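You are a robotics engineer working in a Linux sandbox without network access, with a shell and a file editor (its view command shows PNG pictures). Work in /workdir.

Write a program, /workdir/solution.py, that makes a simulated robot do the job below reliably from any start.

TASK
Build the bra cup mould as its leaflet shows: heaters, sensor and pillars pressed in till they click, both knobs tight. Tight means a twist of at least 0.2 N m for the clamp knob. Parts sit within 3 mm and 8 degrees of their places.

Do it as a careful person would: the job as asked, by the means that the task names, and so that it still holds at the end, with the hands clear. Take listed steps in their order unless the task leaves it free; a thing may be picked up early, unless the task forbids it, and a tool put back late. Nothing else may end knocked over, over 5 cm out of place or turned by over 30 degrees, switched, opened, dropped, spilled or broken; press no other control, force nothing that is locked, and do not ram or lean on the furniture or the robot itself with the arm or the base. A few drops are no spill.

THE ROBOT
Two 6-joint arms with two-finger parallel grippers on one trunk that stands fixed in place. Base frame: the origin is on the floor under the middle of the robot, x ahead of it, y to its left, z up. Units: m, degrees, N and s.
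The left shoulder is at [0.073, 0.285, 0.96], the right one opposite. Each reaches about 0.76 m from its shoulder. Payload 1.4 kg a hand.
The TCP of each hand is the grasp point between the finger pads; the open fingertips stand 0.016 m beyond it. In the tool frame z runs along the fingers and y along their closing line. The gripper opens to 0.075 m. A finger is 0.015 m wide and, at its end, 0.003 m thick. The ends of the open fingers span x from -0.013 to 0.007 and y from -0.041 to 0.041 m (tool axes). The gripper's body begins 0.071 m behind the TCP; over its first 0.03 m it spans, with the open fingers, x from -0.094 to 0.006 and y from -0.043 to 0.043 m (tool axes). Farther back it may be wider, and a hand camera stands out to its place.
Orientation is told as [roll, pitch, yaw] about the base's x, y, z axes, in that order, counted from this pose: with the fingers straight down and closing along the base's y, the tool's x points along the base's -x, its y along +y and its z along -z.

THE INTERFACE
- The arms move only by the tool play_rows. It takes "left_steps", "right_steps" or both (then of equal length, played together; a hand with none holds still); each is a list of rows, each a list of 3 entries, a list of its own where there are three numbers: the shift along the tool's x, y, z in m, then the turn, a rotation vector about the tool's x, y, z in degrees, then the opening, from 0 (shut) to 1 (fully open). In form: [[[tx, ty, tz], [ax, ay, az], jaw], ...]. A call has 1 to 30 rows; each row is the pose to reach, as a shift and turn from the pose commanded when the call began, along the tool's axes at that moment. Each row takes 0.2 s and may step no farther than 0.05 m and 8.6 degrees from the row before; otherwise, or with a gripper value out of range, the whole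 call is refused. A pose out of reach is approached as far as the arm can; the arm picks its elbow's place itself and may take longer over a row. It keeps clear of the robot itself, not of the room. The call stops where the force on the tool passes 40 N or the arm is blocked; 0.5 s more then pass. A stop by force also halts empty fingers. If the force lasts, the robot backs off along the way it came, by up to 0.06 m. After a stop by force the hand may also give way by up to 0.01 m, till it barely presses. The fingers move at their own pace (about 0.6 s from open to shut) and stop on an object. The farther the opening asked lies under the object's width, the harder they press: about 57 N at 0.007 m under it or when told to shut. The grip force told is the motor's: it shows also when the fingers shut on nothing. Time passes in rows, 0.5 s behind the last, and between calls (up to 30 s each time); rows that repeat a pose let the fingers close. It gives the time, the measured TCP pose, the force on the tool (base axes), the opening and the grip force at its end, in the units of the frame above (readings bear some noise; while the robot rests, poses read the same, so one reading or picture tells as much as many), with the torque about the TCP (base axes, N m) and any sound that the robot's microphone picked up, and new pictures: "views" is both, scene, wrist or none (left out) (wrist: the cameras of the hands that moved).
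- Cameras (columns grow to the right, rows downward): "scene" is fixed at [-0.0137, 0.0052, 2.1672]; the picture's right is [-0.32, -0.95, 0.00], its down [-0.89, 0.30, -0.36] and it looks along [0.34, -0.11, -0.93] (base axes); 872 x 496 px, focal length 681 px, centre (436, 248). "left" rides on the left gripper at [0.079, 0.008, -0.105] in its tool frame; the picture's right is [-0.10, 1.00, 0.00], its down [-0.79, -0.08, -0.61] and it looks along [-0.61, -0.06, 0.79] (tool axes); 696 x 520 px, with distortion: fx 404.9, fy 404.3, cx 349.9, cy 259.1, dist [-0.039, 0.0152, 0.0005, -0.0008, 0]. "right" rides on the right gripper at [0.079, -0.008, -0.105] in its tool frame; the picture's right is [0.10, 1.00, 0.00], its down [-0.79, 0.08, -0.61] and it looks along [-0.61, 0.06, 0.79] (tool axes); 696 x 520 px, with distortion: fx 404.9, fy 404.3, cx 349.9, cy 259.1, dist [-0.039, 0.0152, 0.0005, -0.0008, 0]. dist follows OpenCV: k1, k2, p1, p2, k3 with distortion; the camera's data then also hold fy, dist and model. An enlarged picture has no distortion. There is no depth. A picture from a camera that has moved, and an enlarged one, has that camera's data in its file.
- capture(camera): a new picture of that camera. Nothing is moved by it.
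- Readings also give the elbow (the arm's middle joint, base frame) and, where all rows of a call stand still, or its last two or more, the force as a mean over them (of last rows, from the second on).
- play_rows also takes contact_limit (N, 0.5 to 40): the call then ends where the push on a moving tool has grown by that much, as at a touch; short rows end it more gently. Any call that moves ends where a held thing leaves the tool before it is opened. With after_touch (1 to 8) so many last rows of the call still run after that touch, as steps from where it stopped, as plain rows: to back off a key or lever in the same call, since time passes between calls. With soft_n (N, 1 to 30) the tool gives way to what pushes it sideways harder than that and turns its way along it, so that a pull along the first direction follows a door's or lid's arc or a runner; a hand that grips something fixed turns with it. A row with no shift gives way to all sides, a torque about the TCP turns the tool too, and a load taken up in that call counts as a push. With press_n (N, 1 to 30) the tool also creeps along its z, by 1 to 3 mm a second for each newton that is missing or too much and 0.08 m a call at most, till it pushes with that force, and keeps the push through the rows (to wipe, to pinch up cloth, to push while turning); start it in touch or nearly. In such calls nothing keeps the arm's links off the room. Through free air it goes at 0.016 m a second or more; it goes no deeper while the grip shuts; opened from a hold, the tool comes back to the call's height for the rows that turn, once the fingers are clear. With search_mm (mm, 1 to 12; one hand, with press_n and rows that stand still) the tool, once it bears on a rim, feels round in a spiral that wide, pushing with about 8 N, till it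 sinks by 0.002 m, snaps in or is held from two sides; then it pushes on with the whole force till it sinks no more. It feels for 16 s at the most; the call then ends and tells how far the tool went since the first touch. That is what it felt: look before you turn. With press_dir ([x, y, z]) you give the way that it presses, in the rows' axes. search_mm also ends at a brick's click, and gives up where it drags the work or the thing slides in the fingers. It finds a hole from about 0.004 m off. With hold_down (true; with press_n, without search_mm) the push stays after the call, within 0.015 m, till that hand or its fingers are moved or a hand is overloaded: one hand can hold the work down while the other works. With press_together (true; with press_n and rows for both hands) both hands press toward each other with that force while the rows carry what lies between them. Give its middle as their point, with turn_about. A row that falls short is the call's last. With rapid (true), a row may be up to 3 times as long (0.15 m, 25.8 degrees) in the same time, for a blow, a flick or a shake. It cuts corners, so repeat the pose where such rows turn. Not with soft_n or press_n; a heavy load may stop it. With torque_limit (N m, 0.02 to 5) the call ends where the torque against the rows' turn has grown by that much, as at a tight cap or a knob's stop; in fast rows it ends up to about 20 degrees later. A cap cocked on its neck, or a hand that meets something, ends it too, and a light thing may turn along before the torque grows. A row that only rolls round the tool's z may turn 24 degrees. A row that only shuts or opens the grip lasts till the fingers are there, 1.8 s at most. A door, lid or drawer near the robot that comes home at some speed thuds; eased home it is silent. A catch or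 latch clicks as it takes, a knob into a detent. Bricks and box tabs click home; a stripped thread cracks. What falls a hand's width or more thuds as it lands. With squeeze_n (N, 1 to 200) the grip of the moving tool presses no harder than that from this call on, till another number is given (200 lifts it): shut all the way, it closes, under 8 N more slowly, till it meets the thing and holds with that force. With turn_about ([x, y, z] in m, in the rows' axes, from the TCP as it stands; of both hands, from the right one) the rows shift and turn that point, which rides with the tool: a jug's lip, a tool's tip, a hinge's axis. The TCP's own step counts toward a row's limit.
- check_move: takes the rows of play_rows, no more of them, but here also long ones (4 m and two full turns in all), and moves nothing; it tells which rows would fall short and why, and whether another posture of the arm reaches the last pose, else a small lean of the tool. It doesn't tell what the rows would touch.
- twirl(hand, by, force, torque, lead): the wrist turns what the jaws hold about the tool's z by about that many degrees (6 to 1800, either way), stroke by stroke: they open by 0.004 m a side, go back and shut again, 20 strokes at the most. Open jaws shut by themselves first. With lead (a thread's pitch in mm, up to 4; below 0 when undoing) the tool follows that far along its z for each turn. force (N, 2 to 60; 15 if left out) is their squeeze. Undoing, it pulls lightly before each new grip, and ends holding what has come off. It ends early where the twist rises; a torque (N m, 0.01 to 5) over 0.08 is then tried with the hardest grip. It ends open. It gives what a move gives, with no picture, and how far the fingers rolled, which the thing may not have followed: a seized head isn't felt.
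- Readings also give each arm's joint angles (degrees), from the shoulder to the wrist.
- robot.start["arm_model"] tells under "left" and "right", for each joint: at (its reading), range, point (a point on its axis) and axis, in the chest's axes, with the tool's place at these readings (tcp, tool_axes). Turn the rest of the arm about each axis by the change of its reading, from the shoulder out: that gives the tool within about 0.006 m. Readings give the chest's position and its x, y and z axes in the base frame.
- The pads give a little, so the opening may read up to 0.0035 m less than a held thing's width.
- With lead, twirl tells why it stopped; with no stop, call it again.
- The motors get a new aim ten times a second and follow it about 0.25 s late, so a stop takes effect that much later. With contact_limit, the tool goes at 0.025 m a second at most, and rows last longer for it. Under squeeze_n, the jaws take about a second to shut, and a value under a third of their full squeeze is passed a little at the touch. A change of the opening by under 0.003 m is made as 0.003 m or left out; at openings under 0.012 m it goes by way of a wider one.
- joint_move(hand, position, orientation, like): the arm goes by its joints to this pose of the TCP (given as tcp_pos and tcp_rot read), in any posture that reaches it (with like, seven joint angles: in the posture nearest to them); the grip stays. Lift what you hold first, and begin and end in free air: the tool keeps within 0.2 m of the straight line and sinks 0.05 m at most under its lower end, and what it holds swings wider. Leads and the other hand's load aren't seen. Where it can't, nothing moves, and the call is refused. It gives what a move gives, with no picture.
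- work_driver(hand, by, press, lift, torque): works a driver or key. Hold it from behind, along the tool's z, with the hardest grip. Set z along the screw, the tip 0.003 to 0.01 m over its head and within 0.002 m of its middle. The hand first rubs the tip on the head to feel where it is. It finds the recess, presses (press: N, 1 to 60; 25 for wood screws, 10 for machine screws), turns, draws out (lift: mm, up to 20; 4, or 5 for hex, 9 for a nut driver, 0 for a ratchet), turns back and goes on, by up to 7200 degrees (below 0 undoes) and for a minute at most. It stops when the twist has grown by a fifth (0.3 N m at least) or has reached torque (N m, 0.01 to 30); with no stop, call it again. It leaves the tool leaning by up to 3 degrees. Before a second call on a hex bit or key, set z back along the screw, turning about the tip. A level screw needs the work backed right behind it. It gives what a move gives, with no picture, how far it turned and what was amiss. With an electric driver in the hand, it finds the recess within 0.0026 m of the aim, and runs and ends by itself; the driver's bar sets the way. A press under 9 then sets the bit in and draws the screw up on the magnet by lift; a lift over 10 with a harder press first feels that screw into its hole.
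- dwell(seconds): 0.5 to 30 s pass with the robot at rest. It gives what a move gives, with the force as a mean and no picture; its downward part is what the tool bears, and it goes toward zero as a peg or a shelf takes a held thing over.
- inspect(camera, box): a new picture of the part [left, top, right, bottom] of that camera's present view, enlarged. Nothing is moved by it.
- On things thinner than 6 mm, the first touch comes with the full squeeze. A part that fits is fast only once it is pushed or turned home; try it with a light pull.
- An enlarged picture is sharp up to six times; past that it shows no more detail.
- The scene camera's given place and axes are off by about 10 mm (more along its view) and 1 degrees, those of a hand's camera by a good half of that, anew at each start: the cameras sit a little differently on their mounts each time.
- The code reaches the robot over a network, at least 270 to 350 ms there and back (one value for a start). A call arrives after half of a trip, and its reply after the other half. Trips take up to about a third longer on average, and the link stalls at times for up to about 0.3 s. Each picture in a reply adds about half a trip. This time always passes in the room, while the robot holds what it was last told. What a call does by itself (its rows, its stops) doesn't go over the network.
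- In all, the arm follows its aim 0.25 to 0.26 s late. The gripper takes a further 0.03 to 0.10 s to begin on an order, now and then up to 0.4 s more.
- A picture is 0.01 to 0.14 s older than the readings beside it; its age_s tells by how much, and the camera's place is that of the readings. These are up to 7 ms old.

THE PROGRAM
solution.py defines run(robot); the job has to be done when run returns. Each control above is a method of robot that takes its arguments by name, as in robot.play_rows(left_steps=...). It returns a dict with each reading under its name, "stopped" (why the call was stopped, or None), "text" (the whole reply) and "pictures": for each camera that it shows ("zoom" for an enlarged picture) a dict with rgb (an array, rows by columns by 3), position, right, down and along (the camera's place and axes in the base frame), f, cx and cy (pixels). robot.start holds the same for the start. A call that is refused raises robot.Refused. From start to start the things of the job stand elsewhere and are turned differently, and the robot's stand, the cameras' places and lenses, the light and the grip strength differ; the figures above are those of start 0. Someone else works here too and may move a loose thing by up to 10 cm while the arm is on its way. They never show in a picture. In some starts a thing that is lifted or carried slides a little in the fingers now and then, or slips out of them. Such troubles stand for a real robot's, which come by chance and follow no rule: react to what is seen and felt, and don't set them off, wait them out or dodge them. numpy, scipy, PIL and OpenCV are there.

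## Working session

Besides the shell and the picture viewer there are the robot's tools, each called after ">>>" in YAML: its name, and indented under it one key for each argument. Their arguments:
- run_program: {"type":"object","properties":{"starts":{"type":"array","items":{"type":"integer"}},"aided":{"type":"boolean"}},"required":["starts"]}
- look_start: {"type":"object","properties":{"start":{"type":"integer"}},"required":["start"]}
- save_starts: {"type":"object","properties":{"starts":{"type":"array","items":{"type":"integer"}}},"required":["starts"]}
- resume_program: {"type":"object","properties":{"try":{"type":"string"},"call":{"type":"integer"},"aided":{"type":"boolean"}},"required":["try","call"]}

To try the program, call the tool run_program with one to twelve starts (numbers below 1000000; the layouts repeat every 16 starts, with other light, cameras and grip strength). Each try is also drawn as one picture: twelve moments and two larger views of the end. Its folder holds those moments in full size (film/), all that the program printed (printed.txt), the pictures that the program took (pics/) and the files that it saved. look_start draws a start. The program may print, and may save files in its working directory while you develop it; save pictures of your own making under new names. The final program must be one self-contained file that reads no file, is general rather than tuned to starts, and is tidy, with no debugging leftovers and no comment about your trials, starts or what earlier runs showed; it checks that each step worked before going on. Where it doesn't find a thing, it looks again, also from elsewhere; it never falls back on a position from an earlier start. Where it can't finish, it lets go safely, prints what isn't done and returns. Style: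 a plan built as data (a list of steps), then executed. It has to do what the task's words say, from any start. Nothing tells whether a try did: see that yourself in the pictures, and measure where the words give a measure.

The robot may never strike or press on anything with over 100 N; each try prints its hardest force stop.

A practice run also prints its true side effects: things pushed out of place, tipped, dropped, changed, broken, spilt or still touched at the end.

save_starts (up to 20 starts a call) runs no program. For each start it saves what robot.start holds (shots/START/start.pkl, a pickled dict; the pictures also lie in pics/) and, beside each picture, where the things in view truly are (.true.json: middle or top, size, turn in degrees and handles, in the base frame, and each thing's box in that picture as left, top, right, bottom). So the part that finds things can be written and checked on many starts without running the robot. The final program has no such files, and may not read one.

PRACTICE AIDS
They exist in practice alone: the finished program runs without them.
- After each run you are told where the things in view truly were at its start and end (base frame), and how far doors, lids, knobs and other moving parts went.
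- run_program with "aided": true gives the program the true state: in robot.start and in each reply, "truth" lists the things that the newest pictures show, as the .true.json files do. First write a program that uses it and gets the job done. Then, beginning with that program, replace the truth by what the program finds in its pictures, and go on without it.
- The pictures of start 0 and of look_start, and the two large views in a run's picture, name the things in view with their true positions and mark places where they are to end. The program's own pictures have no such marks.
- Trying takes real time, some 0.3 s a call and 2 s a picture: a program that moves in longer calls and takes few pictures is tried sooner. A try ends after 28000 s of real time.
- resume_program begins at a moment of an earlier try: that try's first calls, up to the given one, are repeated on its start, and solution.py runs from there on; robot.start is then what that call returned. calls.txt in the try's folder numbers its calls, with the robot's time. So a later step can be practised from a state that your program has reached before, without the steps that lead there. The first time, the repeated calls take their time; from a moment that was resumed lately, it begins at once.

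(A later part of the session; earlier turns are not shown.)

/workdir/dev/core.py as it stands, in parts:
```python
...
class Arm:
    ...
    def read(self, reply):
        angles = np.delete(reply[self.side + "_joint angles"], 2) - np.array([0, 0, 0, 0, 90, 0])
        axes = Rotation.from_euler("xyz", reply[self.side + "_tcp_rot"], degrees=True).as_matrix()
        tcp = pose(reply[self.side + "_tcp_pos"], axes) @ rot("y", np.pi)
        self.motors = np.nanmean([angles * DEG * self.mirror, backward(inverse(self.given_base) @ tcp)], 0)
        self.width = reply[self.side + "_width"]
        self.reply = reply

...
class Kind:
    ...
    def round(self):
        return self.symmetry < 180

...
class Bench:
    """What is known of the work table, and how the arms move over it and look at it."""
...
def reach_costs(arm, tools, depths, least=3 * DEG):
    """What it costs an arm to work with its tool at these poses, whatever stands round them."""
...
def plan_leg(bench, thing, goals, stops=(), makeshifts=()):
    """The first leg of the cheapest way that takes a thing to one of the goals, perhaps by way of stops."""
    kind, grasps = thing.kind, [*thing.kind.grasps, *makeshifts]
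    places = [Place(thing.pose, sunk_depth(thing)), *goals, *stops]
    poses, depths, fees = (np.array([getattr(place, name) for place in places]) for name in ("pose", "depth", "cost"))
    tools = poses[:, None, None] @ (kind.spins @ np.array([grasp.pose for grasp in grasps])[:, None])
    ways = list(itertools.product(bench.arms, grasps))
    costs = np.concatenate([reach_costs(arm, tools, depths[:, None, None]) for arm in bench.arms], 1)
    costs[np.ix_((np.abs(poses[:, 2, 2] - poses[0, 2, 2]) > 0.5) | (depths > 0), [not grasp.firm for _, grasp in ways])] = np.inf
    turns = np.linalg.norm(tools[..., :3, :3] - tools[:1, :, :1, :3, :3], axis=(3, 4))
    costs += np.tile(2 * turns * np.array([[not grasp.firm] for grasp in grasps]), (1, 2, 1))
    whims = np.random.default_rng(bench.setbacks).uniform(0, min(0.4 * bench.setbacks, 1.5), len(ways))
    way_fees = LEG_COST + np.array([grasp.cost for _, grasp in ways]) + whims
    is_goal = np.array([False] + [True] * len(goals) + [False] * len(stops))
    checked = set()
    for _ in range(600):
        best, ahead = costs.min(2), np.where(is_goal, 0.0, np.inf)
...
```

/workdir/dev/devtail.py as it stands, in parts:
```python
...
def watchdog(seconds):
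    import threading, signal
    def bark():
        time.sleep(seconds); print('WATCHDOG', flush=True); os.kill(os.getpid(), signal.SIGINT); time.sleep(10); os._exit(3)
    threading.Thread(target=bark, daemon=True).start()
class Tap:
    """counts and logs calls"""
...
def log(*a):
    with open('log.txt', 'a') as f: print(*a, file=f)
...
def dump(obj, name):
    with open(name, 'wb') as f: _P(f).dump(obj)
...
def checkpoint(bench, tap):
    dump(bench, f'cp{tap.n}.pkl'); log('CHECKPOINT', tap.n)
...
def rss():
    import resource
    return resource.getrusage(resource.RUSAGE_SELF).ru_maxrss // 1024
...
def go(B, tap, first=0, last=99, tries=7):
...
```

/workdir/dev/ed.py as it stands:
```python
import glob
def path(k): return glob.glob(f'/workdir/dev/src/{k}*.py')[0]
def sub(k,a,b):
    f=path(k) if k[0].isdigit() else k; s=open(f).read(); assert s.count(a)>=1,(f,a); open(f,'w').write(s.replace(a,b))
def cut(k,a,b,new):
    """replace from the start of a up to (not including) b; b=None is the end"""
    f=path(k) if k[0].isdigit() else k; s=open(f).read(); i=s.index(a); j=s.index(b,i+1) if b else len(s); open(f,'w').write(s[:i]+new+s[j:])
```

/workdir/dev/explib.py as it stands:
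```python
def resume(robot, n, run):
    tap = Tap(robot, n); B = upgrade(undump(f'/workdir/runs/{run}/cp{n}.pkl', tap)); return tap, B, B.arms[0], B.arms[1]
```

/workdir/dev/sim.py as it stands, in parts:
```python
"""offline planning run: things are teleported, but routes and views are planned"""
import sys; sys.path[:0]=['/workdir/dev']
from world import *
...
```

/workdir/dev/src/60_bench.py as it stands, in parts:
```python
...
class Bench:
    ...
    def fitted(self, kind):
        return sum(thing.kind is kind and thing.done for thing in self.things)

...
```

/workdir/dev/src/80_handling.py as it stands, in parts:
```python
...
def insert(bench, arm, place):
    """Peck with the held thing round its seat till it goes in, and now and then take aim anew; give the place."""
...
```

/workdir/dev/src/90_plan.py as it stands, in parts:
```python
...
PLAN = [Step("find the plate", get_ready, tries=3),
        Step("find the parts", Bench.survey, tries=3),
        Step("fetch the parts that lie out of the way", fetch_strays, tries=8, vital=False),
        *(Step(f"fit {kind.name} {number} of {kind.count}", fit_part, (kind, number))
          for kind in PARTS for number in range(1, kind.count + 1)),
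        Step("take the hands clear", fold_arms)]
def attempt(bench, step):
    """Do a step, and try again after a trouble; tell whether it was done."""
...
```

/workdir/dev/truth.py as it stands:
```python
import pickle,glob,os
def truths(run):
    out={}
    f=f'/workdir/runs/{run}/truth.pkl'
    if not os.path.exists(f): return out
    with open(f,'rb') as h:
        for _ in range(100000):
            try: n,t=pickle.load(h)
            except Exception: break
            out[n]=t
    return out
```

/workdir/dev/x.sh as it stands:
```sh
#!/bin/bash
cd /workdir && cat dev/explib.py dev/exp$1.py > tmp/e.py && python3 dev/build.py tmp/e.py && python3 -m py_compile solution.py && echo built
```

```bash
cd /workdir; cat > tmp/e2.py <<'EOF'
import sys; sys.path.insert(0,'/workdir/dev')
from ed import *
sub('70','''    costs = np.concatenate([reach_costs(arm, tools, depths[:, None, None]) for arm in bench.arms], 1)
''','''    costs = np.array([np.concatenate([reach_costs(arm, *place) for arm in bench.arms]) for place in zip(tools, depths)])
''')
cut('dev/explib.py','def go(','def resume(','''def go(B, tap, first=0, last=99, tries=15):
    for step in PLAN[first:last]:
        if step.action is fit_part and B.fitted(step.arguments[0]) >= step.arguments[1]: continue
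        log('STEP', step.name, tap.n, 'cpu', round(time.process_time()), 'wall', round(time.time() - tap.t0), 'MB', rss_now(), rss())
        try: ok = attempt(B, replace(step, tries=min(step.tries, tries)))
        except Exception:
            log('CRASH', traceback.format_exc()); print('CRASH', traceback.format_exc()[-300:]); dump(B, f'end{tap.n}.pkl'); return False
        checkpoint(B, tap)
        if not ok:
            print('FAILED', step.name); log('FAILED', step.name); return False
    print('END', tap.n, 'cpu', round(time.process_time()), 'MB', rss()); log('END', tap.n, round(time.time() - tap.t0)); return True
''')
EOF
python3 tmp/e2.py; cat dev/x.sh; dev/x.sh 20; sed -i 's/^    print(s,.ok. if ok else .FAIL.,len/    print(s,rss(),"MB","ok" if ok else "FAIL",len/' dev/sim.py; (timeout 500 python3 dev/sim.py 0 1 2 3 4 5 6 7 > tmp/simA.txt 2>&1 &  timeout 500 python3 dev/sim.py 8 9 10 11 12 13 14 15 > tmp/simB.txt 2>&1; wait); cat tmp/simA.txt tmp/simB.txt
```

```text
#!/bin/bash
cd /workdir && cat dev/explib.py dev/exp$1.py > tmp/e.py && python3 dev/build.py tmp/e.py && python3 -m py_compile solution.py && echo built
2742 lines
built
0 235 MB ok 27 legs 62s DRAG[-28.  16.] pir>t(9) heR>t(9) her>t DRAG[-10. -17.] DRAG[ 17. -10.] heR>t(7) seR>t(7) her>P her>t her>P(6) her>t her>P heR>t(11) her>P(7) ser>t ser>P frr>P knr>P [20] knr>P [20] 
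1 235 MB ok 24 legs 35s hel>t(11) hel>P(6) her>t her>P(7) her>t her>P(6) heR>t her>P(6) ser>P pir>p spR>t frl>P knl>P [10] knr>P [20] 
2 235 MB ok 24 legs 29s her>r(14) her>P(7) her>t her>P(6) her>t her>P(6) her>t her>P ser>P(6) pir>P(6) pir>P(6) pir>P(6) pir>P(6) knr>t frl>t frr>P knr>P [11] knr>P [20] 
3 322 MB ok 25 legs 42s knr>t her>t DRAG[-45.   0.] heR>t(7) her>t her>P(6) her>t her>P(6) hel>P(7) heR>t(12) her>P ser>t ser>P frl>P knr>P [20] knr>P [20] 
4 322 MB ok 23 legs 24s hel>t hel>P(7) her>t her>P(6) her>t hel>P her>t her>P ser>t ser>P(6) pir>P(7) frl>P knr>P [7] knr>P [20] 
5 322 MB ok 24 legs 32s her>P(6) her>t her>P(7) her>t hel>P her>t(11) her>P(6) ser>t ser>P dir>P(6) spR>t frl>t frr>P knr>P [20] knr>P [20] 
6 322 MB ok 22 legs 27s her>t hel>P her>P(7) hel>t hel>P heR>t(13) her>P(6) seR>t ser>P frl>P knr>P [20] knr>P [20] 
7 322 MB ok 23 legs 29s knr>t hel>P her>p her>P her>t her>P(6) heR>t her>P seR>t ser>P frl>P knr>P [20] knr>P [20] 
8 187 MB ok 25 legs 36s knl>t her>t hel>P her>P(6) heR>t(13) hel>P pir>t(8) heR>t(15) her>t her>P sel>P pir>p frl>P knl>P [20] knl>P [20] 
9 195 MB ok 27 legs 45s DRAG[-39. -23.] pir>t(9) heR>t her>p(13) her>P(6) her>t her>P(6) her>t her>P heR>t her>P ser>t ser>P(6) pir>P(6) spr>P(7) spR>t frl>t frr>P knr>P [13] knr>P [20] 
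10 218 MB ok 25 legs 53s her>t her>P her>t(12) her>r her>P heR>t(12) hel>P(6) pir>t(9) heR>t(13) her>P(6) seR>t(12) ser>P(7) frl>P knr>P [20] knr>P [20] 
11 218 MB ok 24 legs 40s her>t hel>P her>t her>P(6) heR>t(13) her>t hel>P heR>t(12) her>P(6) ser>t ser>P pir>P(6) frl>P knr>P [17] knr>P [20] 
12 231 MB ok 25 legs 37s pir>t(10) heR>t(8) her>t her>P(6) her>t her>P(6) her>t her>P her>t her>P ser>t sel>P(6) frl>P knr>P [20] knr>P [20] 
13 231 MB ok 22 legs 46s hel>P(7) her>t her>P(6) her>t !![fit heater 3 of 4: no free way] hel>P her>t her>P seR>t(13) ser>P(6) frl>P knr>P [20] knr>P [20] 
14 231 MB ok 22 legs 15s her>t(11) hel>P(6) her>t her>P(6) hel>P her>t her>P ser>P(7) pir>P(7) spR>t frl>P knr>P [6] knr>P [20] 
15 271 MB ok 25 legs 56s DRAG[-16. -28.] pir>t(8) seR>t(7) her>t hel>P her>t her>P heR>t hel>P heR>t her>P ser>t ser>P frl>P knr>P [20] knr>P [20] Traceback (most recent call last):
  File "/workdir/tmp/e2.py", line 6, in <module>
    cut('dev/explib.py','def go(','def resume(','''def go(B, tap, first=0, last=99, tries=15):
    ~~~^^^^^^^^^^^^^^^^^^^^^^^^^^^^^^^^^^^^^^^^^^^^^^^^^^^^^^^^^^^^^^^^^^^^^^^^^^^^^^^^^^^^^^^
        for step in PLAN[first:last]:
        ^^^^^^^^^^^^^^^^^^^^^^^^^^^^^
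    ...<8 lines>...
        print('END', tap.n, 'cpu', round(time.process_time()), 'MB', rss()); log('END', tap.n, round(time.time() - tap.t0)); return True
        ^^^^^^^^^^^^^^^^^^^^^^^^^^^^^^^^^^^^^^^^^^^^^^^^^^^^^^^^^^^^^^^^^^^^^^^^^^^^^^^^^^^^^^^^^^^^^^^^^^^^^^^^^^^^^^^^^^^^^^^^^^^^^^^^
    ''')
    ^^^^
  File "/workdir/dev/ed.py", line 7, in cut
    f=path(k) if k[0].isdigit() else k; s=open(f).read(); i=s.index(a); j=s.index(b,i+1) if b else len(s); open(f,'w').write(s[:i]+new+s[j:])
                                                            ~~~~~~~^^^
ValueError: substring not found
```

```bash
cd /workdir; grep -n 'def go(\|def resume(\|MAX_TROUBLES =' dev/devtail.py dev/explib.py; grep -n 'for place in zip(tools, depths)' dev/src/70_planning.py; grep -n 'doubt' dev/src/80_handling.py; ps aux | grep -c 'sim.py'
```

```text
dev/devtail.py:97:MAX_TROUBLES = 20
dev/devtail.py:99:def go(B, tap, first=0, last=99, tries=7):
dev/explib.py:1:def resume(robot, n, run):
152:    costs = np.array([np.concatenate([reach_costs(arm, *place) for arm in bench.arms]) for place in zip(tools, depths)])
94:def sight_held(arm, pictures, others, doubt=0):
97:    The thing is taken to have slid in the fingers only where that fits far better, or where there is much doubt.
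129:        slid, gain = sought(leans, rolls, 5), 1 + (0.05 if not kind.small else 0.25 if aside else 0.5) / (1 + doubt)
149:def take_aim(bench, arm, place, doubt):
160:    sight_held(arm, pictures, bench.solids(), doubt)
177:def bring(bench, arm, place, doubt=0):
183:            take_aim(bench, arm, place, doubt)
1
```

```bash
cd /workdir; cat > tmp/e2.py <<'EOF'
import sys; sys.path.insert(0,'/workdir/dev')
from ed import *
cut('dev/devtail.py','def go(',None,'''def go(B, tap, first=0, last=99, tries=15):
    for step in PLAN[first:last]:
        if step.action is fit_part and B.fitted(step.arguments[0]) >= step.arguments[1]: continue
        log('STEP', step.name, tap.n, 'cpu', round(time.process_time()), 'wall', round(time.time() - tap.t0), 'MB', rss_now(), rss())
        try: ok = attempt(B, replace(step, tries=min(step.tries, tries)))
        except Exception:
            log('CRASH', traceback.format_exc()); print('CRASH', traceback.format_exc()[-300:]); dump(B, f'end{tap.n}.pkl'); return False
        checkpoint(B, tap)
        if not ok:
            print('FAILED', step.name); log('FAILED', step.name); return False
    print('END', tap.n, 'cpu', round(time.process_time()), 'MB', rss()); log('END', tap.n, round(time.time() - tap.t0)); return True
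''')
EOF
python3 tmp/e2.py; cat > dev/exp20.py <<'EOF'
def run(robot):
    watchdog(7000)
    tap = Tap(robot)
    go(Bench(tap), tap)
EOF
cat > dev/build.py <<'EOF'
"""build.py [tail.py] -> dev build; build.py final -> solution.py without the dev lines"""
import sys,glob
parts=[open(f).read().strip('\n') for f in sorted(glob.glob('/workdir/dev/src/*.py'))]
text='\n\n\n'.join(parts)+'\n'
open('/workdir/dev/core.py','w').write(text)
if sys.argv[1:]==['final']: text=''.join(l for l in text.splitlines(True) if not l.rstrip().endswith('# dev'))
elif len(sys.argv)>1: text+='\n\n'+open('/workdir/dev/devtail.py').read()+'\n\n'+open(sys.argv[1]).read()
open('/workdir/solution.py','w').write(text)
print(len(text.splitlines()),'lines')
EOF
python3 dev/build.py final && python3 -m py_compile solution.py && grep -n 'log(\|keep(\|note_aim\|mm(' solution.py | head; dev/x.sh 20; df -h /workdir | tail -1; du -sh runs; cat dev/dry.py | head -50
```

```text
2587 lines
197:        return cv2.GaussianBlur(np.log(self.rgb.astype(np.float32) + 25), (0, 0), 0.8)
469:    alike = np.abs(np.log(sizes[:, None] / 2 / pattern[:, 2])) < 0.35
2736 lines
built
/dev/vda        252G  9.9G   72G  13% /
8.2G	runs
"""dry run of solution.py on a kinematic fake robot with blank pictures"""
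import sys,os,pickle; sys.path[:0]=['/workdir','/workdir/dev']
import lab,solution
class F(lab.Fake):
    def capture(s,camera): return {'pictures':{camera:s.start['pictures'][camera]}}
os.chdir('/workdir/tmp'); f=F(int(sys.argv[1])); solution.run(f); print('dry ok, calls',f.n)
```

```bash
cd /workdir; rm -rf dev/src_048; cp -r dev/src dev/src_048
```

```text
(no output)
```

>>> run_program:
  starts: [16,18,20,25,27,28,30,31,17,21]
  aided: true

```text
start 16: the program ran to its end; ended at 2082 s after 791 calls; force stops 0; side effects: none; picture: runs/048_start16/film.png
truly, at the start (base frame, m): die spring middle [0.323, -0.084, 0.763], turned 53.0 degrees; die spring middle [0.608, -0.129, 0.763], turned -62.0 degrees; die spring middle [0.396, -0.47, 0.763], turned -11.0 degrees; die spring middle [0.476, -0.676, 0.763], turned 38.0 degrees; cup die middle [0.377, 0.274, 0.769], turned -96.0 degrees; cup die middle [0.336, 0.057, 0.77], turned -179.0 degrees; clamp frame middle [0.55, 0.125, 0.766], turned -90.0 degrees; guide pillar middle [0.573, -0.387, 0.787], turned -100.0 degrees; guide pillar middle [0.565, -0.436, 0.787], turned -100.0 degrees; guide pillar middle [0.557, -0.486, 0.787], turned -100.0 degrees; guide pillar middle [0.548, -0.535, 0.787], turned -100.0 degrees; heater cartridge middle [0.3, -0.511, 0.748], turned -29.0 degrees; heater cartridge middle [0.377, -0.376, 0.748], turned 174.0 degrees; heater cartridge middle [0.748, -0.465, 0.748], turned -130.0 degrees; heater cartridge middle [0.678, -0.613, 0.748], turned 131.0 degrees; heat sensor middle [0.703, -0.492, 0.746], turned 175.0 degrees
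truly, at the end (base frame, m): die spring middle [0.553, -0.063, 0.785], turned -8.0 degrees; die spring middle [0.428, -0.306, 0.785], turned -41.0 degrees; die spring middle [0.551, -0.307, 0.785], turned -35.0 degrees; die spring middle [0.427, -0.063, 0.785], turned -25.0 degrees; cup die middle [0.49, -0.121, 0.778], turned -165.0 degrees; cup die middle [0.49, -0.249, 0.778], turned 95.0 degrees; clamp frame middle [0.491, -0.185, 0.822], turned -90.0 degrees; guide pillar middle [0.552, -0.063, 0.788], turned 90.0 degrees; guide pillar middle [0.552, -0.307, 0.788], turned -28.0 degrees; guide pillar middle [0.428, -0.063, 0.788], turned 136.0 degrees; guide pillar middle [0.428, -0.307, 0.788], turned -87.0 degrees; heater cartridge middle [0.424, -0.121, 0.764], turned 76.0 degrees; heater cartridge middle [0.556, -0.249, 0.764], turned 166.0 degrees; heater cartridge middle [0.424, -0.249, 0.764], turned -151.0 degrees; heat sensor middle [0.46, -0.185, 0.764], turned -89.0 degrees; clamp knob middle [0.428, -0.185, 0.821], turned -79.0 degrees
fit heater 1 of 4: the heater is not where it was
fit knob 1 of 2: the fingers have lost the knob
END 791 cpu 191 MB 343

start 18: the program ran to its end; ended at 2421 s after 936 calls; force stops 1, the hardest at 42 N; side effects: none; picture: runs/048_start18/film.png
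truly, at the start (base frame, m): die spring middle [0.556, -0.452, 0.763], turned 170.0 degrees; die spring middle [0.416, -0.186, 0.763], turned 143.0 degrees; die spring middle [0.435, -0.392, 0.763], turned -4.0 degrees; die spring middle [0.496, -0.411, 0.763], turned 24.0 degrees; cup die middle [0.434, 0.317, 0.77], turned 150.0 degrees; cup die middle [0.413, -0.014, 0.768], turned 91.0 degrees; clamp frame middle [0.732, 0.228, 0.766], turned 2.0 degrees; guide pillar middle [0.702, -0.353, 0.787], turned -91.0 degrees; guide pillar middle [0.701, -0.403, 0.787], turned -91.0 degrees; guide pillar middle [0.701, -0.453, 0.787], turned -91.0 degrees; guide pillar middle [0.7, -0.503, 0.787], turned -91.0 degrees; heater cartridge middle [0.412, -0.136, 0.748], turned 101.0 degrees; heater cartridge middle [0.469, -0.227, 0.748], turned 70.0 degrees; heater cartridge middle [0.492, -0.348, 0.748], turned -63.0 degrees; heater cartridge middle [0.468, -0.611, 0.748], turned 152.0 degrees; heat sensor middle [0.468, -0.501, 0.746], turned -51.0 degrees
truly, at the end (base frame, m): die spring middle [0.526, -0.013, 0.785], turned -135.0 degrees; die spring middle [0.527, -0.257, 0.785], turned 111.0 degrees; die spring middle [0.652, -0.012, 0.785], turned -4.0 degrees; cup die middle [0.589, -0.199, 0.778], turned 71.0 degrees; cup die middle [0.589, -0.071, 0.778], turned 85.0 degrees; clamp frame middle [0.59, -0.134, 0.822], turned -90.0 degrees; guide pillar middle [0.651, -0.012, 0.788], turned -54.0 degrees; guide pillar middle [0.652, -0.256, 0.788], turned -76.0 degrees; guide pillar middle [0.527, -0.013, 0.788], turned -29.0 degrees; guide pillar middle [0.528, -0.257, 0.788], turned -60.0 degrees; heater cartridge middle [0.524, -0.199, 0.764], turned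 141.0 degrees; heater cartridge middle [0.523, -0.071, 0.764], turned 120.0 degrees; heat sensor middle [0.559, -0.135, 0.764], turned 164.0 degrees; clamp knob middle [0.651, -0.134, 0.821], turned 50.0 degrees; clamp knob middle [0.527, -0.135, 0.821], turned -27.0 degrees
fit pillar 1 of 4: the pillar is not home
fit pillar 1 of 4: the pillar is not home
fit pillar 1 of 4: the pillar is not home
fit pillar 1 of 4: the pillar is not home
fit spring 4 of 4: the spring is not where it was
fit knob 2 of 2: the fingers have lost the knob
END 936 cpu 181 MB 261

start 20: the program ran to its end; ended at 2156 s after 862 calls; force stops 0; side effects: none; picture: runs/048_start20/film.png
truly, at the start (base frame, m): die spring middle [0.439, 0.056, 0.763], turned -74.0 degrees; die spring middle [0.415, -0.511, 0.763], turned 80.0 degrees; die spring middle [0.395, -0.224, 0.763], turned 32.0 degrees; die spring middle [0.421, -0.344, 0.763], turned 166.0 degrees; cup die middle [0.491, 0.339, 0.78], turned -102.0 degrees; cup die middle [0.463, 0.202, 0.78], turned -102.0 degrees; clamp frame middle [0.65, 0.275, 0.766], turned -90.0 degrees; guide pillar middle [0.687, -0.231, 0.787], turned -101.0 degrees; guide pillar middle [0.678, -0.28, 0.787], turned -101.0 degrees; guide pillar middle [0.668, -0.329, 0.787], turned -101.0 degrees; guide pillar middle [0.658, -0.379, 0.787], turned -101.0 degrees; heater cartridge middle [0.422, -0.017, 0.748], turned 154.0 degrees; heater cartridge middle [0.505, -0.429, 0.748], turned -115.0 degrees; heater cartridge middle [0.471, -0.341, 0.748], turned -44.0 degrees; heater cartridge middle [0.462, -0.282, 0.748], turned 67.0 degrees; heat sensor middle [0.525, -0.52, 0.746], turned -85.0 degrees
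truly, at the end (base frame, m): die spring middle [0.652, -0.157, 0.785], turned -85.0 degrees; die spring middle [0.529, 0.087, 0.785], turned -177.0 degrees; die spring middle [0.652, 0.087, 0.785], turned 35.0 degrees; die spring middle [0.527, -0.157, 0.785], turned -165.0 degrees; cup die middle [0.59, -0.099, 0.778], turned 164.0 degrees; cup die middle [0.59, 0.029, 0.778], turned -127.0 degrees; clamp frame middle [0.59, -0.034, 0.822], turned -90.0 degrees; guide pillar middle [0.528, -0.157, 0.788], turned -135.0 degrees; guide pillar middle [0.528, 0.087, 0.788], turned -60.0 degrees; guide pillar middle [0.652, -0.157, 0.788], turned -90.0 degrees; guide pillar middle [0.652, 0.087, 0.788], turned -92.0 degrees; heater cartridge middle [0.524, 0.029, 0.764], turned 123.0 degrees; heater cartridge middle [0.524, -0.099, 0.764], turned -178.0 degrees; heat sensor middle [0.56, -0.035, 0.764], turned 88.0 degrees; clamp knob middle [0.528, -0.035, 0.821], turned -27.0 degrees; clamp knob middle [0.652, -0.035, 0.821], turned 80.0 degrees
END 862 cpu 159 MB 275

start 25: the program ran to its end; ended at 1819 s after 706 calls; force stops 2, the hardest at 56 N; side effects: none; picture: runs/048_start25/film.png
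truly, at the start (base frame, m): die spring middle [0.448, -0.502, 0.763], turned 6.0 degrees; die spring middle [0.424, -0.321, 0.763], turned 25.0 degrees; die spring middle [0.752, -0.446, 0.763], turned 146.0 degrees; die spring middle [0.415, -0.66, 0.763], turned 41.0 degrees; cup die middle [0.405, 0.244, 0.77], turned -40.0 degrees; cup die middle [0.469, 0.091, 0.78], turned -94.0 degrees; clamp frame middle [0.637, 0.13, 0.766], turned -95.0 degrees; guide pillar middle [0.67, -0.374, 0.787], turned -89.0 degrees; guide pillar middle [0.671, -0.424, 0.787], turned -89.0 degrees; guide pillar middle [0.672, -0.474, 0.787], turned -89.0 degrees; guide pillar middle [0.673, -0.524, 0.787], turned -89.0 degrees; heater cartridge middle [0.449, -0.46, 0.748], turned 72.0 degrees; heater cartridge middle [0.527, -0.561, 0.748], turned -63.0 degrees; heater cartridge middle [0.434, -0.599, 0.748], turned -152.0 degrees; heater cartridge middle [0.721, -0.385, 0.748], turned 158.0 degrees; heat sensor middle [0.515, -0.478, 0.746], turned -20.0 degrees
truly, at the end (base frame, m): die spring middle [0.652, -0.307, 0.785], turned 36.0 degrees; die spring middle [0.527, -0.063, 0.785], turned -105.0 degrees; die spring middle [0.752, -0.446, 0.763], turned 146.0 degrees; die spring middle [0.653, -0.063, 0.785], turned 100.0 degrees; cup die middle [0.589, -0.249, 0.778], turned -106.0 degrees; cup die middle [0.59, -0.121, 0.778], turned -109.0 degrees; clamp frame middle [0.637, 0.13, 0.766], turned -95.0 degrees; guide pillar middle [0.652, -0.063, 0.788], turned -89.0 degrees; guide pillar middle [0.651, -0.307, 0.788], turned -77.0 degrees; guide pillar middle [0.528, -0.063, 0.788], turned -30.0 degrees; guide pillar middle [0.527, -0.307, 0.788], turned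 -31.0 degrees; heater cartridge middle [0.524, -0.121, 0.764], turned 72.0 degrees; heater cartridge middle [0.655, -0.249, 0.764], turned 27.0 degrees; heater cartridge middle [0.656, -0.121, 0.764], turned 91.0 degrees; heater cartridge middle [0.523, -0.249, 0.764], turned -93.0 degrees; heat sensor middle [0.559, -0.185, 0.764], turned 164.0 degrees
fetch the parts that lie out of the way: no grasp takes a spring to its place
fetch the parts that lie out of the way: the rack can not be shifted out of the way
fetch the parts that lie out of the way: no grasp takes a spring to its place
fetch the parts that lie out of the way: no grasp takes a spring to its place
fetch the parts that lie out of the way: no grasp takes a spring to its place
fetch the parts that lie out of the way: no grasp takes a spring to its place
fetch the parts that lie out of the way: no grasp takes a spring to its place
fetch the parts that lie out of the way: no grasp takes a spring to its place
fit heater 1 of 4: the heater is not where it was
fit pillar 1 of 4: the pillar is not home
fit pillar 1 of 4: the pillar is not home
fit spring 4 of 4: no grasp takes a spring to its place
fit spring 4 of 4: no grasp takes a spring to its place
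fit spring 4 of 4: no grasp takes a spring to its place
fit spring 4 of 4: no grasp takes a spring to its place
fit spring 4 of 4: the rack can not be shifted out of the way
fit spring 4 of 4: no grasp takes a spring to its place
fit spring 4 of 4: no grasp takes a spring to its place
fit spring 4 of 4: no grasp takes a spring to its place
fit spring 4 of 4: no grasp takes a spring to its place
fit spring 4 of 4: no grasp takes a spring to its place
TOO MANY

start 27: the program ran to its end; ended at 2283 s after 859 calls; force stops 0; side effects: none; picture: runs/048_start27/film.png
truly, at the start (base frame, m): die spring middle [0.359, -0.219, 0.763], turned -40.0 degrees; die spring middle [0.264, -0.188, 0.763], turned 155.0 degrees; die spring middle [0.354, -0.049, 0.763], turned 101.0 degrees; die spring middle [0.685, -0.268, 0.763], turned 27.0 degrees; cup die middle [0.33, 0.476, 0.769], turned -172.0 degrees; cup die middle [0.32, 0.063, 0.768], turned -117.0 degrees; clamp frame middle [0.526, 0.367, 0.766], turned -95.0 degrees; guide pillar middle [0.58, -0.185, 0.787], turned -90.0 degrees; guide pillar middle [0.58, -0.235, 0.787], turned -90.0 degrees; guide pillar middle [0.58, -0.285, 0.787], turned -90.0 degrees; guide pillar middle [0.58, -0.335, 0.787], turned -90.0 degrees; heater cartridge middle [0.443, -0.387, 0.748], turned 126.0 degrees; heater cartridge middle [0.421, -0.243, 0.748], turned 40.0 degrees; heater cartridge middle [0.51, -0.422, 0.748], turned -87.0 degrees; heater cartridge middle [0.653, -0.209, 0.748], turned 176.0 degrees; heat sensor middle [0.305, -0.272, 0.746], turned 9.0 degrees
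truly, at the end (base frame, m): die spring middle [0.427, -0.107, 0.785], turned 91.0 degrees; die spring middle [0.552, -0.108, 0.785], turned 137.0 degrees; die spring middle [0.552, 0.138, 0.785], turned 166.0 degrees; die spring middle [0.427, 0.137, 0.785], turned 65.0 degrees; cup die middle [0.49, -0.049, 0.778], turned 100.0 degrees; cup die middle [0.49, 0.079, 0.778], turned -114.0 degrees; clamp frame middle [0.489, 0.015, 0.822], turned -90.0 degrees; guide pillar middle [0.428, -0.107, 0.788], turned -59.0 degrees; guide pillar middle [0.552, -0.107, 0.788], turned 153.0 degrees; guide pillar middle [0.428, 0.137, 0.788], turned -60.0 degrees; guide pillar middle [0.552, 0.137, 0.788], turned -121.0 degrees; heater cartridge middle [0.424, 0.079, 0.764], turned -18.0 degrees; heater cartridge middle [0.424, -0.049, 0.764], turned -131.0 degrees; clamp knob middle [0.552, 0.015, 0.821], turned -144.0 degrees; clamp knob middle [0.428, 0.015, 0.821], turned 125.0 degrees; die block middle [0.363, 0.32, 0.752], turned -93.0 degrees
fit die 2 of 2: the die is not where it was
fit spring 3 of 4: the spring is not where it was
fit spring 4 of 4: the spring is not where it was
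END 859 cpu 179 MB 280

start 28: the program ran to its end; ended at 2177 s after 833 calls; force stops 0; side effects: none; picture: runs/048_start28/film.png
truly, at the start (base frame, m): die spring middle [0.303, -0.01, 0.763], turned 175.0 degrees; die spring middle [0.425, -0.278, 0.763], turned 94.0 degrees; die spring middle [0.435, -0.367, 0.763], turned -43.0 degrees; die spring middle [0.409, -0.497, 0.763], turned -153.0 degrees; cup die middle [0.338, 0.331, 0.78], turned -84.0 degrees; cup die middle [0.354, 0.192, 0.78], turned -84.0 degrees; clamp frame middle [0.582, 0.326, 0.765], turned -168.0 degrees; guide pillar middle [0.588, -0.276, 0.787], turned -91.0 degrees; guide pillar middle [0.587, -0.326, 0.787], turned -91.0 degrees; guide pillar middle [0.586, -0.376, 0.787], turned -91.0 degrees; guide pillar middle [0.585, -0.426, 0.787], turned -91.0 degrees; heater cartridge middle [0.374, -0.56, 0.748], turned 110.0 degrees; heater cartridge middle [0.329, -0.468, 0.748], turned 58.0 degrees; heater cartridge middle [0.731, -0.404, 0.748], turned 117.0 degrees; heater cartridge middle [0.378, -0.335, 0.748], turned 63.0 degrees; heat sensor middle [0.567, -0.535, 0.746], turned 103.0 degrees
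truly, at the end (base frame, m): die spring middle [0.552, 0.038, 0.785], turned -163.0 degrees; die spring middle [0.551, -0.207, 0.785], turned 65.0 degrees; die spring middle [0.427, -0.207, 0.785], turned 12.0 degrees; die spring middle [0.427, 0.037, 0.785], turned -63.0 degrees; cup die middle [0.49, -0.149, 0.778], turned -169.0 degrees; cup die middle [0.49, -0.021, 0.778], turned -93.0 degrees; clamp frame middle [0.49, -0.084, 0.822], turned 90.0 degrees; guide pillar middle [0.428, -0.207, 0.788], turned -90.0 degrees; guide pillar middle [0.428, 0.037, 0.788], turned -45.0 degrees; guide pillar middle [0.552, -0.207, 0.788], turned -85.0 degrees; guide pillar middle [0.552, 0.037, 0.788], turned -63.0 degrees; heater cartridge middle [0.424, -0.149, 0.764], turned 72.0 degrees; heater cartridge middle [0.424, -0.021, 0.764], turned 34.0 degrees; clamp knob middle [0.552, -0.085, 0.821], turned -89.0 degrees; clamp knob middle [0.428, -0.085, 0.821], turned 110.0 degrees; die block middle [0.351, 0.262, 0.752], turned -84.0 degrees
fit die 1 of 2: the left arm was stopped: stopped in row 6 (left hand): the held thing left the tool; the commanded pose is now the measured one
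fit knob 1 of 2: the knob is not where it was
fit knob 1 of 2: the fingers have lost the knob
END 833 cpu 195 MB 387

start 30: the program ran to its end; ended at 2384 s after 1056 calls; force stops 0; side effects: cm heater0 is still touched; picture: runs/048_start30/film.png
truly, at the start (base frame, m): die spring middle [0.432, -0.051, 0.763], turned 165.0 degrees; die spring middle [0.761, -0.318, 0.763], turned 148.0 degrees; die spring middle [0.412, -0.474, 0.763], turned -124.0 degrees; die spring middle [0.417, -0.285, 0.763], turned 143.0 degrees; cup die middle [0.489, 0.411, 0.77], turned -179.0 degrees; cup die middle [0.395, 0.148, 0.771], turned 39.0 degrees; clamp frame middle [0.65, 0.275, 0.766], turned -90.0 degrees; guide pillar middle [0.68, -0.235, 0.787], turned -90.0 degrees; guide pillar middle [0.68, -0.285, 0.787], turned -90.0 degrees; guide pillar middle [0.68, -0.335, 0.787], turned -90.0 degrees; guide pillar middle [0.68, -0.385, 0.787], turned -90.0 degrees; heater cartridge middle [0.402, -0.139, 0.748], turned 69.0 degrees; heater cartridge middle [0.512, -0.556, 0.748], turned 178.0 degrees; heater cartridge middle [0.46, -0.194, 0.748], turned 175.0 degrees; clamp knob middle [0.473, 0.029, 0.747], turned -167.0 degrees; clamp knob middle [0.469, -0.418, 0.747], turned -115.0 degrees
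truly, at the end (base frame, m): die spring middle [0.432, -0.051, 0.763], turned 165.0 degrees; die spring middle [0.761, -0.318, 0.763], turned 148.0 degrees; die spring middle [0.417, -0.285, 0.763], turned 143.0 degrees; cup die middle [0.489, 0.411, 0.77], turned -179.0 degrees; cup die middle [0.395, 0.148, 0.771], turned 39.0 degrees; clamp frame middle [0.65, 0.275, 0.766], turned -90.0 degrees; guide pillar middle [0.68, -0.235, 0.787], turned -90.0 degrees; guide pillar middle [0.68, -0.285, 0.787], turned -90.0 degrees; guide pillar middle [0.68, -0.335, 0.787], turned -90.0 degrees; guide pillar middle [0.68, -0.385, 0.787], turned -90.0 degrees; heater cartridge middle [0.654, -0.093, 0.804], turned -168.0 degrees; heater cartridge middle [0.479, -0.313, 0.748], turned 98.0 degrees; heater cartridge middle [0.656, 0.029, 0.764], turned 54.0 degrees; heater cartridge middle [0.499, -0.548, 0.748], turned -28.0 degrees; heat sensor middle [0.532, -0.323, 0.746], turned -164.0 degrees; clamp knob middle [0.473, 0.029, 0.747], turned -167.0 degrees
fetch the parts that lie out of the way: the fingers missed the knob
fetch the parts that lie out of the way: the fingers missed the knob
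fetch the parts that lie out of the way: the fingers missed the knob
fetch the parts that lie out of the way: the knob is not where it was
fetch the parts that lie out of the way: the fingers missed the knob
fetch the parts that lie out of the way: the fingers missed the knob
fetch the parts that lie out of the way: the fingers missed the knob
fetch the parts that lie out of the way: the fingers missed the knob
fit heater 1 of 4: the heater is not home
fit heater 1 of 4: the left arm was stopped: out of reach
fit heater 1 of 4: the left arm was stopped: stopped in row 1 (left hand): the arm was blocked; the commanded pose is now the measured one
fit heater 2 of 4: the heater does not find its seat
fit heater 2 of 4: the heater does not find its seat
fit heater 2 of 4: the heater does not find its seat
fit heater 2 of 4: the heater does not find its seat
fit heater 2 of 4: the heater does not find its seat
fit heater 2 of 4: the heater does not find its seat
fit heater 2 of 4: the heater does not find its seat
fit heater 2 of 4: the heater does not find its seat
fit heater 2 of 4: the heater does not find its seat
fit heater 2 of 4: the heater can not be brought to its place as it is held
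TOO MANY

start 31: the program ran to its end; ended at 3944 s after 1400 calls; force stops 0; side effects: none; picture: runs/048_start31/film.png
truly, at the start (base frame, m): die spring middle [0.671, -0.299, 0.763], turned -81.0 degrees; die spring middle [0.288, 0.031, 0.763], turned 11.0 degrees; die spring middle [0.253, -0.095, 0.763], turned 34.0 degrees; die spring middle [0.607, -0.3, 0.763], turned 176.0 degrees; cup die middle [0.247, 0.439, 0.77], turned -141.0 degrees; cup die middle [0.237, 0.125, 0.769], turned -80.0 degrees; clamp frame middle [0.519, 0.364, 0.766], turned -1.0 degrees; guide pillar middle [0.53, -0.185, 0.787], turned -90.0 degrees; guide pillar middle [0.53, -0.235, 0.787], turned -90.0 degrees; guide pillar middle [0.53, -0.285, 0.787], turned -90.0 degrees; guide pillar middle [0.53, -0.335, 0.787], turned -90.0 degrees; heater cartridge middle [0.557, -0.068, 0.748], turned -153.0 degrees; heater cartridge middle [0.365, -0.474, 0.748], turned 31.0 degrees; heater cartridge middle [0.368, -0.319, 0.748], turned -109.0 degrees; heater cartridge middle [0.615, -0.446, 0.748], turned 166.0 degrees; heat sensor middle [0.508, -0.144, 0.746], turned -133.0 degrees
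truly, at the end (base frame, m): die spring middle [0.671, -0.299, 0.763], turned -81.0 degrees; die spring middle [0.288, 0.031, 0.763], turned 11.0 degrees; die spring middle [0.253, -0.095, 0.763], turned 34.0 degrees; die spring middle [0.607, -0.3, 0.763], turned 176.0 degrees; cup die middle [0.247, 0.439, 0.77], turned -141.0 degrees; cup die middle [0.237, 0.125, 0.769], turned -80.0 degrees; clamp frame middle [0.519, 0.364, 0.766], turned -1.0 degrees; guide pillar middle [0.509, -0.215, 0.787], turned -91.0 degrees; guide pillar middle [0.512, -0.264, 0.787], turned -87.0 degrees; guide pillar middle [0.514, -0.314, 0.787], turned -87.0 degrees; guide pillar middle [0.517, -0.364, 0.787], turned -87.0 degrees; heater cartridge middle [0.437, -0.045, 0.763], turned -9.0 degrees; heater cartridge middle [0.506, 0.079, 0.764], turned -16.0 degrees; heater cartridge middle [0.506, -0.049, 0.765], turned 178.0 degrees; heater cartridge middle [0.374, 0.079, 0.764], turned 31.0 degrees; heat sensor middle [0.291, -0.177, 0.746], turned -136.0 degrees
fit heater 2 of 4: the heater is not in its seat
fit heater 2 of 4: the heater does not find its seat
fit heater 2 of 4: the heater does not find its seat
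fit heater 3 of 4: the heater is not where it was
fit heater 4 of 4: the fingers missed the heater
fit heater 4 of 4: the fingers missed the heater
fit heater 4 of 4: the fingers missed the heater
fit heater 4 of 4: the heater is not where it was
fit heater 4 of 4: the fingers missed the heater
fit heater 4 of 4: the fingers missed the heater
fit heater 4 of 4: the fingers missed the heater
fit heater 4 of 4: the fingers missed the heater
fit heater 4 of 4: the fingers missed the heater
fit heater 4 of 4: the heater is not where it was
fit heater 4 of 4: the fingers missed the heater
fit heater 4 of 4: the fingers missed the heater
fit heater 4 of 4: the fingers missed the heater
fit heater 4 of 4: the fingers missed the heater
fit heater 4 of 4: the heater is not where it was
FAILED fit heater 4 of 4

start 17: the program ran to its end; ended at 2103 s after 804 calls; force stops 0; side effects: none; picture: runs/048_start17/film.png
truly, at the start (base frame, m): die spring middle [0.42, -0.038, 0.763], turned -19.0 degrees; die spring middle [0.358, 0.065, 0.763], turned 41.0 degrees; die spring middle [0.65, -0.038, 0.763], turned 116.0 degrees; die spring middle [0.44, -0.189, 0.763], turned 126.0 degrees; cup die middle [0.443, 0.443, 0.78], turned -83.0 degrees; cup die middle [0.383, 0.288, 0.77], turned -37.0 degrees; clamp frame middle [0.605, 0.425, 0.766], turned 91.0 degrees; guide pillar middle [0.619, -0.176, 0.787], turned -97.0 degrees; guide pillar middle [0.614, -0.225, 0.787], turned -97.0 degrees; guide pillar middle [0.608, -0.275, 0.787], turned -97.0 degrees; guide pillar middle [0.602, -0.325, 0.787], turned -97.0 degrees; heater cartridge middle [0.598, -0.464, 0.748], turned 153.0 degrees; heater cartridge middle [0.409, 0.018, 0.748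], turned -94.0 degrees; heater cartridge middle [0.437, -0.347, 0.748], turned 166.0 degrees; heater cartridge middle [0.482, -0.447, 0.748], turned 16.0 degrees; heat sensor middle [0.391, -0.146, 0.746], turned -62.0 degrees
truly, at the end (base frame, m): die spring middle [0.477, 0.137, 0.785], turned -11.0 degrees; die spring middle [0.6, 0.137, 0.785], turned 157.0 degrees; die spring middle [0.477, -0.107, 0.785], turned 55.0 degrees; die spring middle [0.601, -0.107, 0.785], turned 105.0 degrees; cup die middle [0.539, 0.079, 0.778], turned -170.0 degrees; cup die middle [0.54, -0.049, 0.778], turned 83.0 degrees; clamp frame middle [0.54, 0.015, 0.822], turned 90.0 degrees; guide pillar middle [0.478, -0.107, 0.788], turned -60.0 degrees; guide pillar middle [0.602, -0.107, 0.788], turned -89.0 degrees; guide pillar middle [0.477, 0.137, 0.788], turned -58.0 degrees; guide pillar middle [0.601, 0.137, 0.788], turned -116.0 degrees; heater cartridge middle [0.474, -0.049, 0.764], turned -150.0 degrees; heater cartridge middle [0.473, 0.079, 0.764], turned 61.0 degrees; heat sensor middle [0.51, 0.015, 0.764], turned -165.0 degrees; clamp knob middle [0.478, 0.015, 0.821], turned 85.0 degrees; clamp knob middle [0.602, 0.015, 0.821], turned -178.0 degrees
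fit knob 2 of 2: the fingers have lost the knob
fit knob 2 of 2: the fingers have lost the knob
fit knob 2 of 2: the fingers have lost the knob
END 804 cpu 166 MB 290

start 21: the program ran to its end; ended at 1971 s after 749 calls; force stops 0; side effects: none; picture: runs/048_start21/film.png
truly, at the start (base frame, m): die spring middle [0.351, -0.407, 0.763], turned 136.0 degrees; die spring middle [0.598, -0.678, 0.763], turned 114.0 degrees; die spring middle [0.369, -0.175, 0.763], turned 51.0 degrees; die spring middle [0.371, -0.499, 0.763], turned -9.0 degrees; cup die middle [0.311, 0.242, 0.77], turned 72.0 degrees; cup die middle [0.3, 0.021, 0.771], turned -23.0 degrees; clamp frame middle [0.572, 0.223, 0.765], turned 83.0 degrees; guide pillar middle [0.542, -0.405, 0.787], turned -89.0 degrees; guide pillar middle [0.542, -0.455, 0.787], turned -89.0 degrees; guide pillar middle [0.542, -0.505, 0.787], turned -89.0 degrees; guide pillar middle [0.543, -0.555, 0.787], turned -89.0 degrees; heater cartridge middle [0.409, -0.531, 0.748], turned 5.0 degrees; heater cartridge middle [0.342, -0.455, 0.748], turned 108.0 degrees; heater cartridge middle [0.333, -0.254, 0.748], turned -146.0 degrees; heater cartridge middle [0.304, -0.322, 0.748], turned -135.0 degrees; heat sensor middle [0.38, -0.64, 0.746], turned 4.0 degrees
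truly, at the end (base frame, m): die spring middle [0.551, -0.307, 0.785], turned -162.0 degrees; die spring middle [0.427, -0.307, 0.785], turned -165.0 degrees; die spring middle [0.427, -0.063, 0.785], turned 84.0 degrees; die spring middle [0.552, -0.063, 0.785], turned 13.0 degrees; cup die middle [0.49, -0.249, 0.778], turned -19.0 degrees; cup die middle [0.49, -0.121, 0.778], turned -119.0 degrees; clamp frame middle [0.491, -0.185, 0.822], turned 90.0 degrees; guide pillar middle [0.552, -0.063, 0.788], turned 90.0 degrees; guide pillar middle [0.552, -0.307, 0.788], turned -29.0 degrees; guide pillar middle [0.428, -0.063, 0.788], turned -61.0 degrees; guide pillar middle [0.428, -0.307, 0.788], turned -33.0 degrees; heater cartridge middle [0.424, -0.121, 0.765], turned 78.0 degrees; heater cartridge middle [0.424, -0.249, 0.764], turned 153.0 degrees; heat sensor middle [0.46, -0.185, 0.764], turned -161.0 degrees; clamp knob middle [0.552, -0.185, 0.821], turned 136.0 degrees; clamp knob middle [0.428, -0.185, 0.821], turned 167.0 degrees
fit knob 1 of 2: the fingers have lost the knob
fit knob 2 of 2: the knob is not where it was
fit knob 2 of 2: the fingers have lost the knob
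END 749 cpu 176 MB 267
```

```bash
cd /workdir; for r in runs/048_start*; do echo $r $(grep -h '^END\|^FAILED' $r/log.txt | tail -1) $(grep -h '^STEP' $r/log.txt | tail -1); done; cat dev/seg.py; cat tmp/tt.py
```

```text
runs/048_start16 END 791 5041 STEP take the hands clear 789 cpu 191 wall 5033 MB 251 343
runs/048_start17 END 804 4942 STEP take the hands clear 802 cpu 166 wall 4932 MB 248 290
runs/048_start18 END 936 5798 STEP take the hands clear 935 cpu 181 wall 5792 MB 249 261
runs/048_start20 END 862 5412 STEP take the hands clear 861 cpu 159 wall 5406 MB 262 275
runs/048_start21 END 749 4664 STEP take the hands clear 748 cpu 176 wall 4660 MB 263 267
runs/048_start25 STEP fit spring 4 of 4 688 cpu 201 wall 3251 MB 271 318
runs/048_start27 END 859 5151 STEP take the hands clear 857 cpu 179 wall 5142 MB 244 280
runs/048_start28 END 833 4952 STEP take the hands clear 831 cpu 195 wall 4943 MB 246 387
runs/048_start30 STEP fit heater 2 of 4 366 cpu 164 wall 1696 MB 202 252
runs/048_start31 FAILED fit heater 4 of 4 STEP fit heater 4 of 4 660 cpu 234 wall 3118 MB 238 372
"""dev/seg.py RUN from to [width]: the compact log between two calls"""
import sys,re
L=open(f'/workdir/runs/{sys.argv[1]}/log.txt').read().split('\n'); a,b=int(sys.argv[2]),int(sys.argv[3]); w=int(sys.argv[4]) if len(sys.argv)>4 else 150
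n=0;last=''
for l in L:
    if l.startswith('   #'): n=int(l.split()[0][1:])
    if a<=n<=b and not (l.startswith('plan') and last.startswith('plan')):
        x=re.sub(r'np\.\w+|array|[][(),\']','',l).replace('; the commanded pose is now the measured one','').replace('play_rows ','').replace('{camera: ','').replace('}','')
        x=re.sub(r' t\d+\.\d','',x); x=re.sub(r'box:.*','',x)
        print(re.sub(r' +',' ',x).replace('. ',' ')[:w])
    last=l
import sys; sys.path[:0]=['/workdir/dev']
from truth import *
T=truths(sys.argv[1]); last=None
for k in sorted(T):
    f=[(t['centre'],t['yaw'],t['tilt']) for t in T[k] if sys.argv[2] in t['name']]
    if int(sys.argv[3])<=k<=int(sys.argv[4]) and f and f!=last: print('  truth',k,*f); last=f
```

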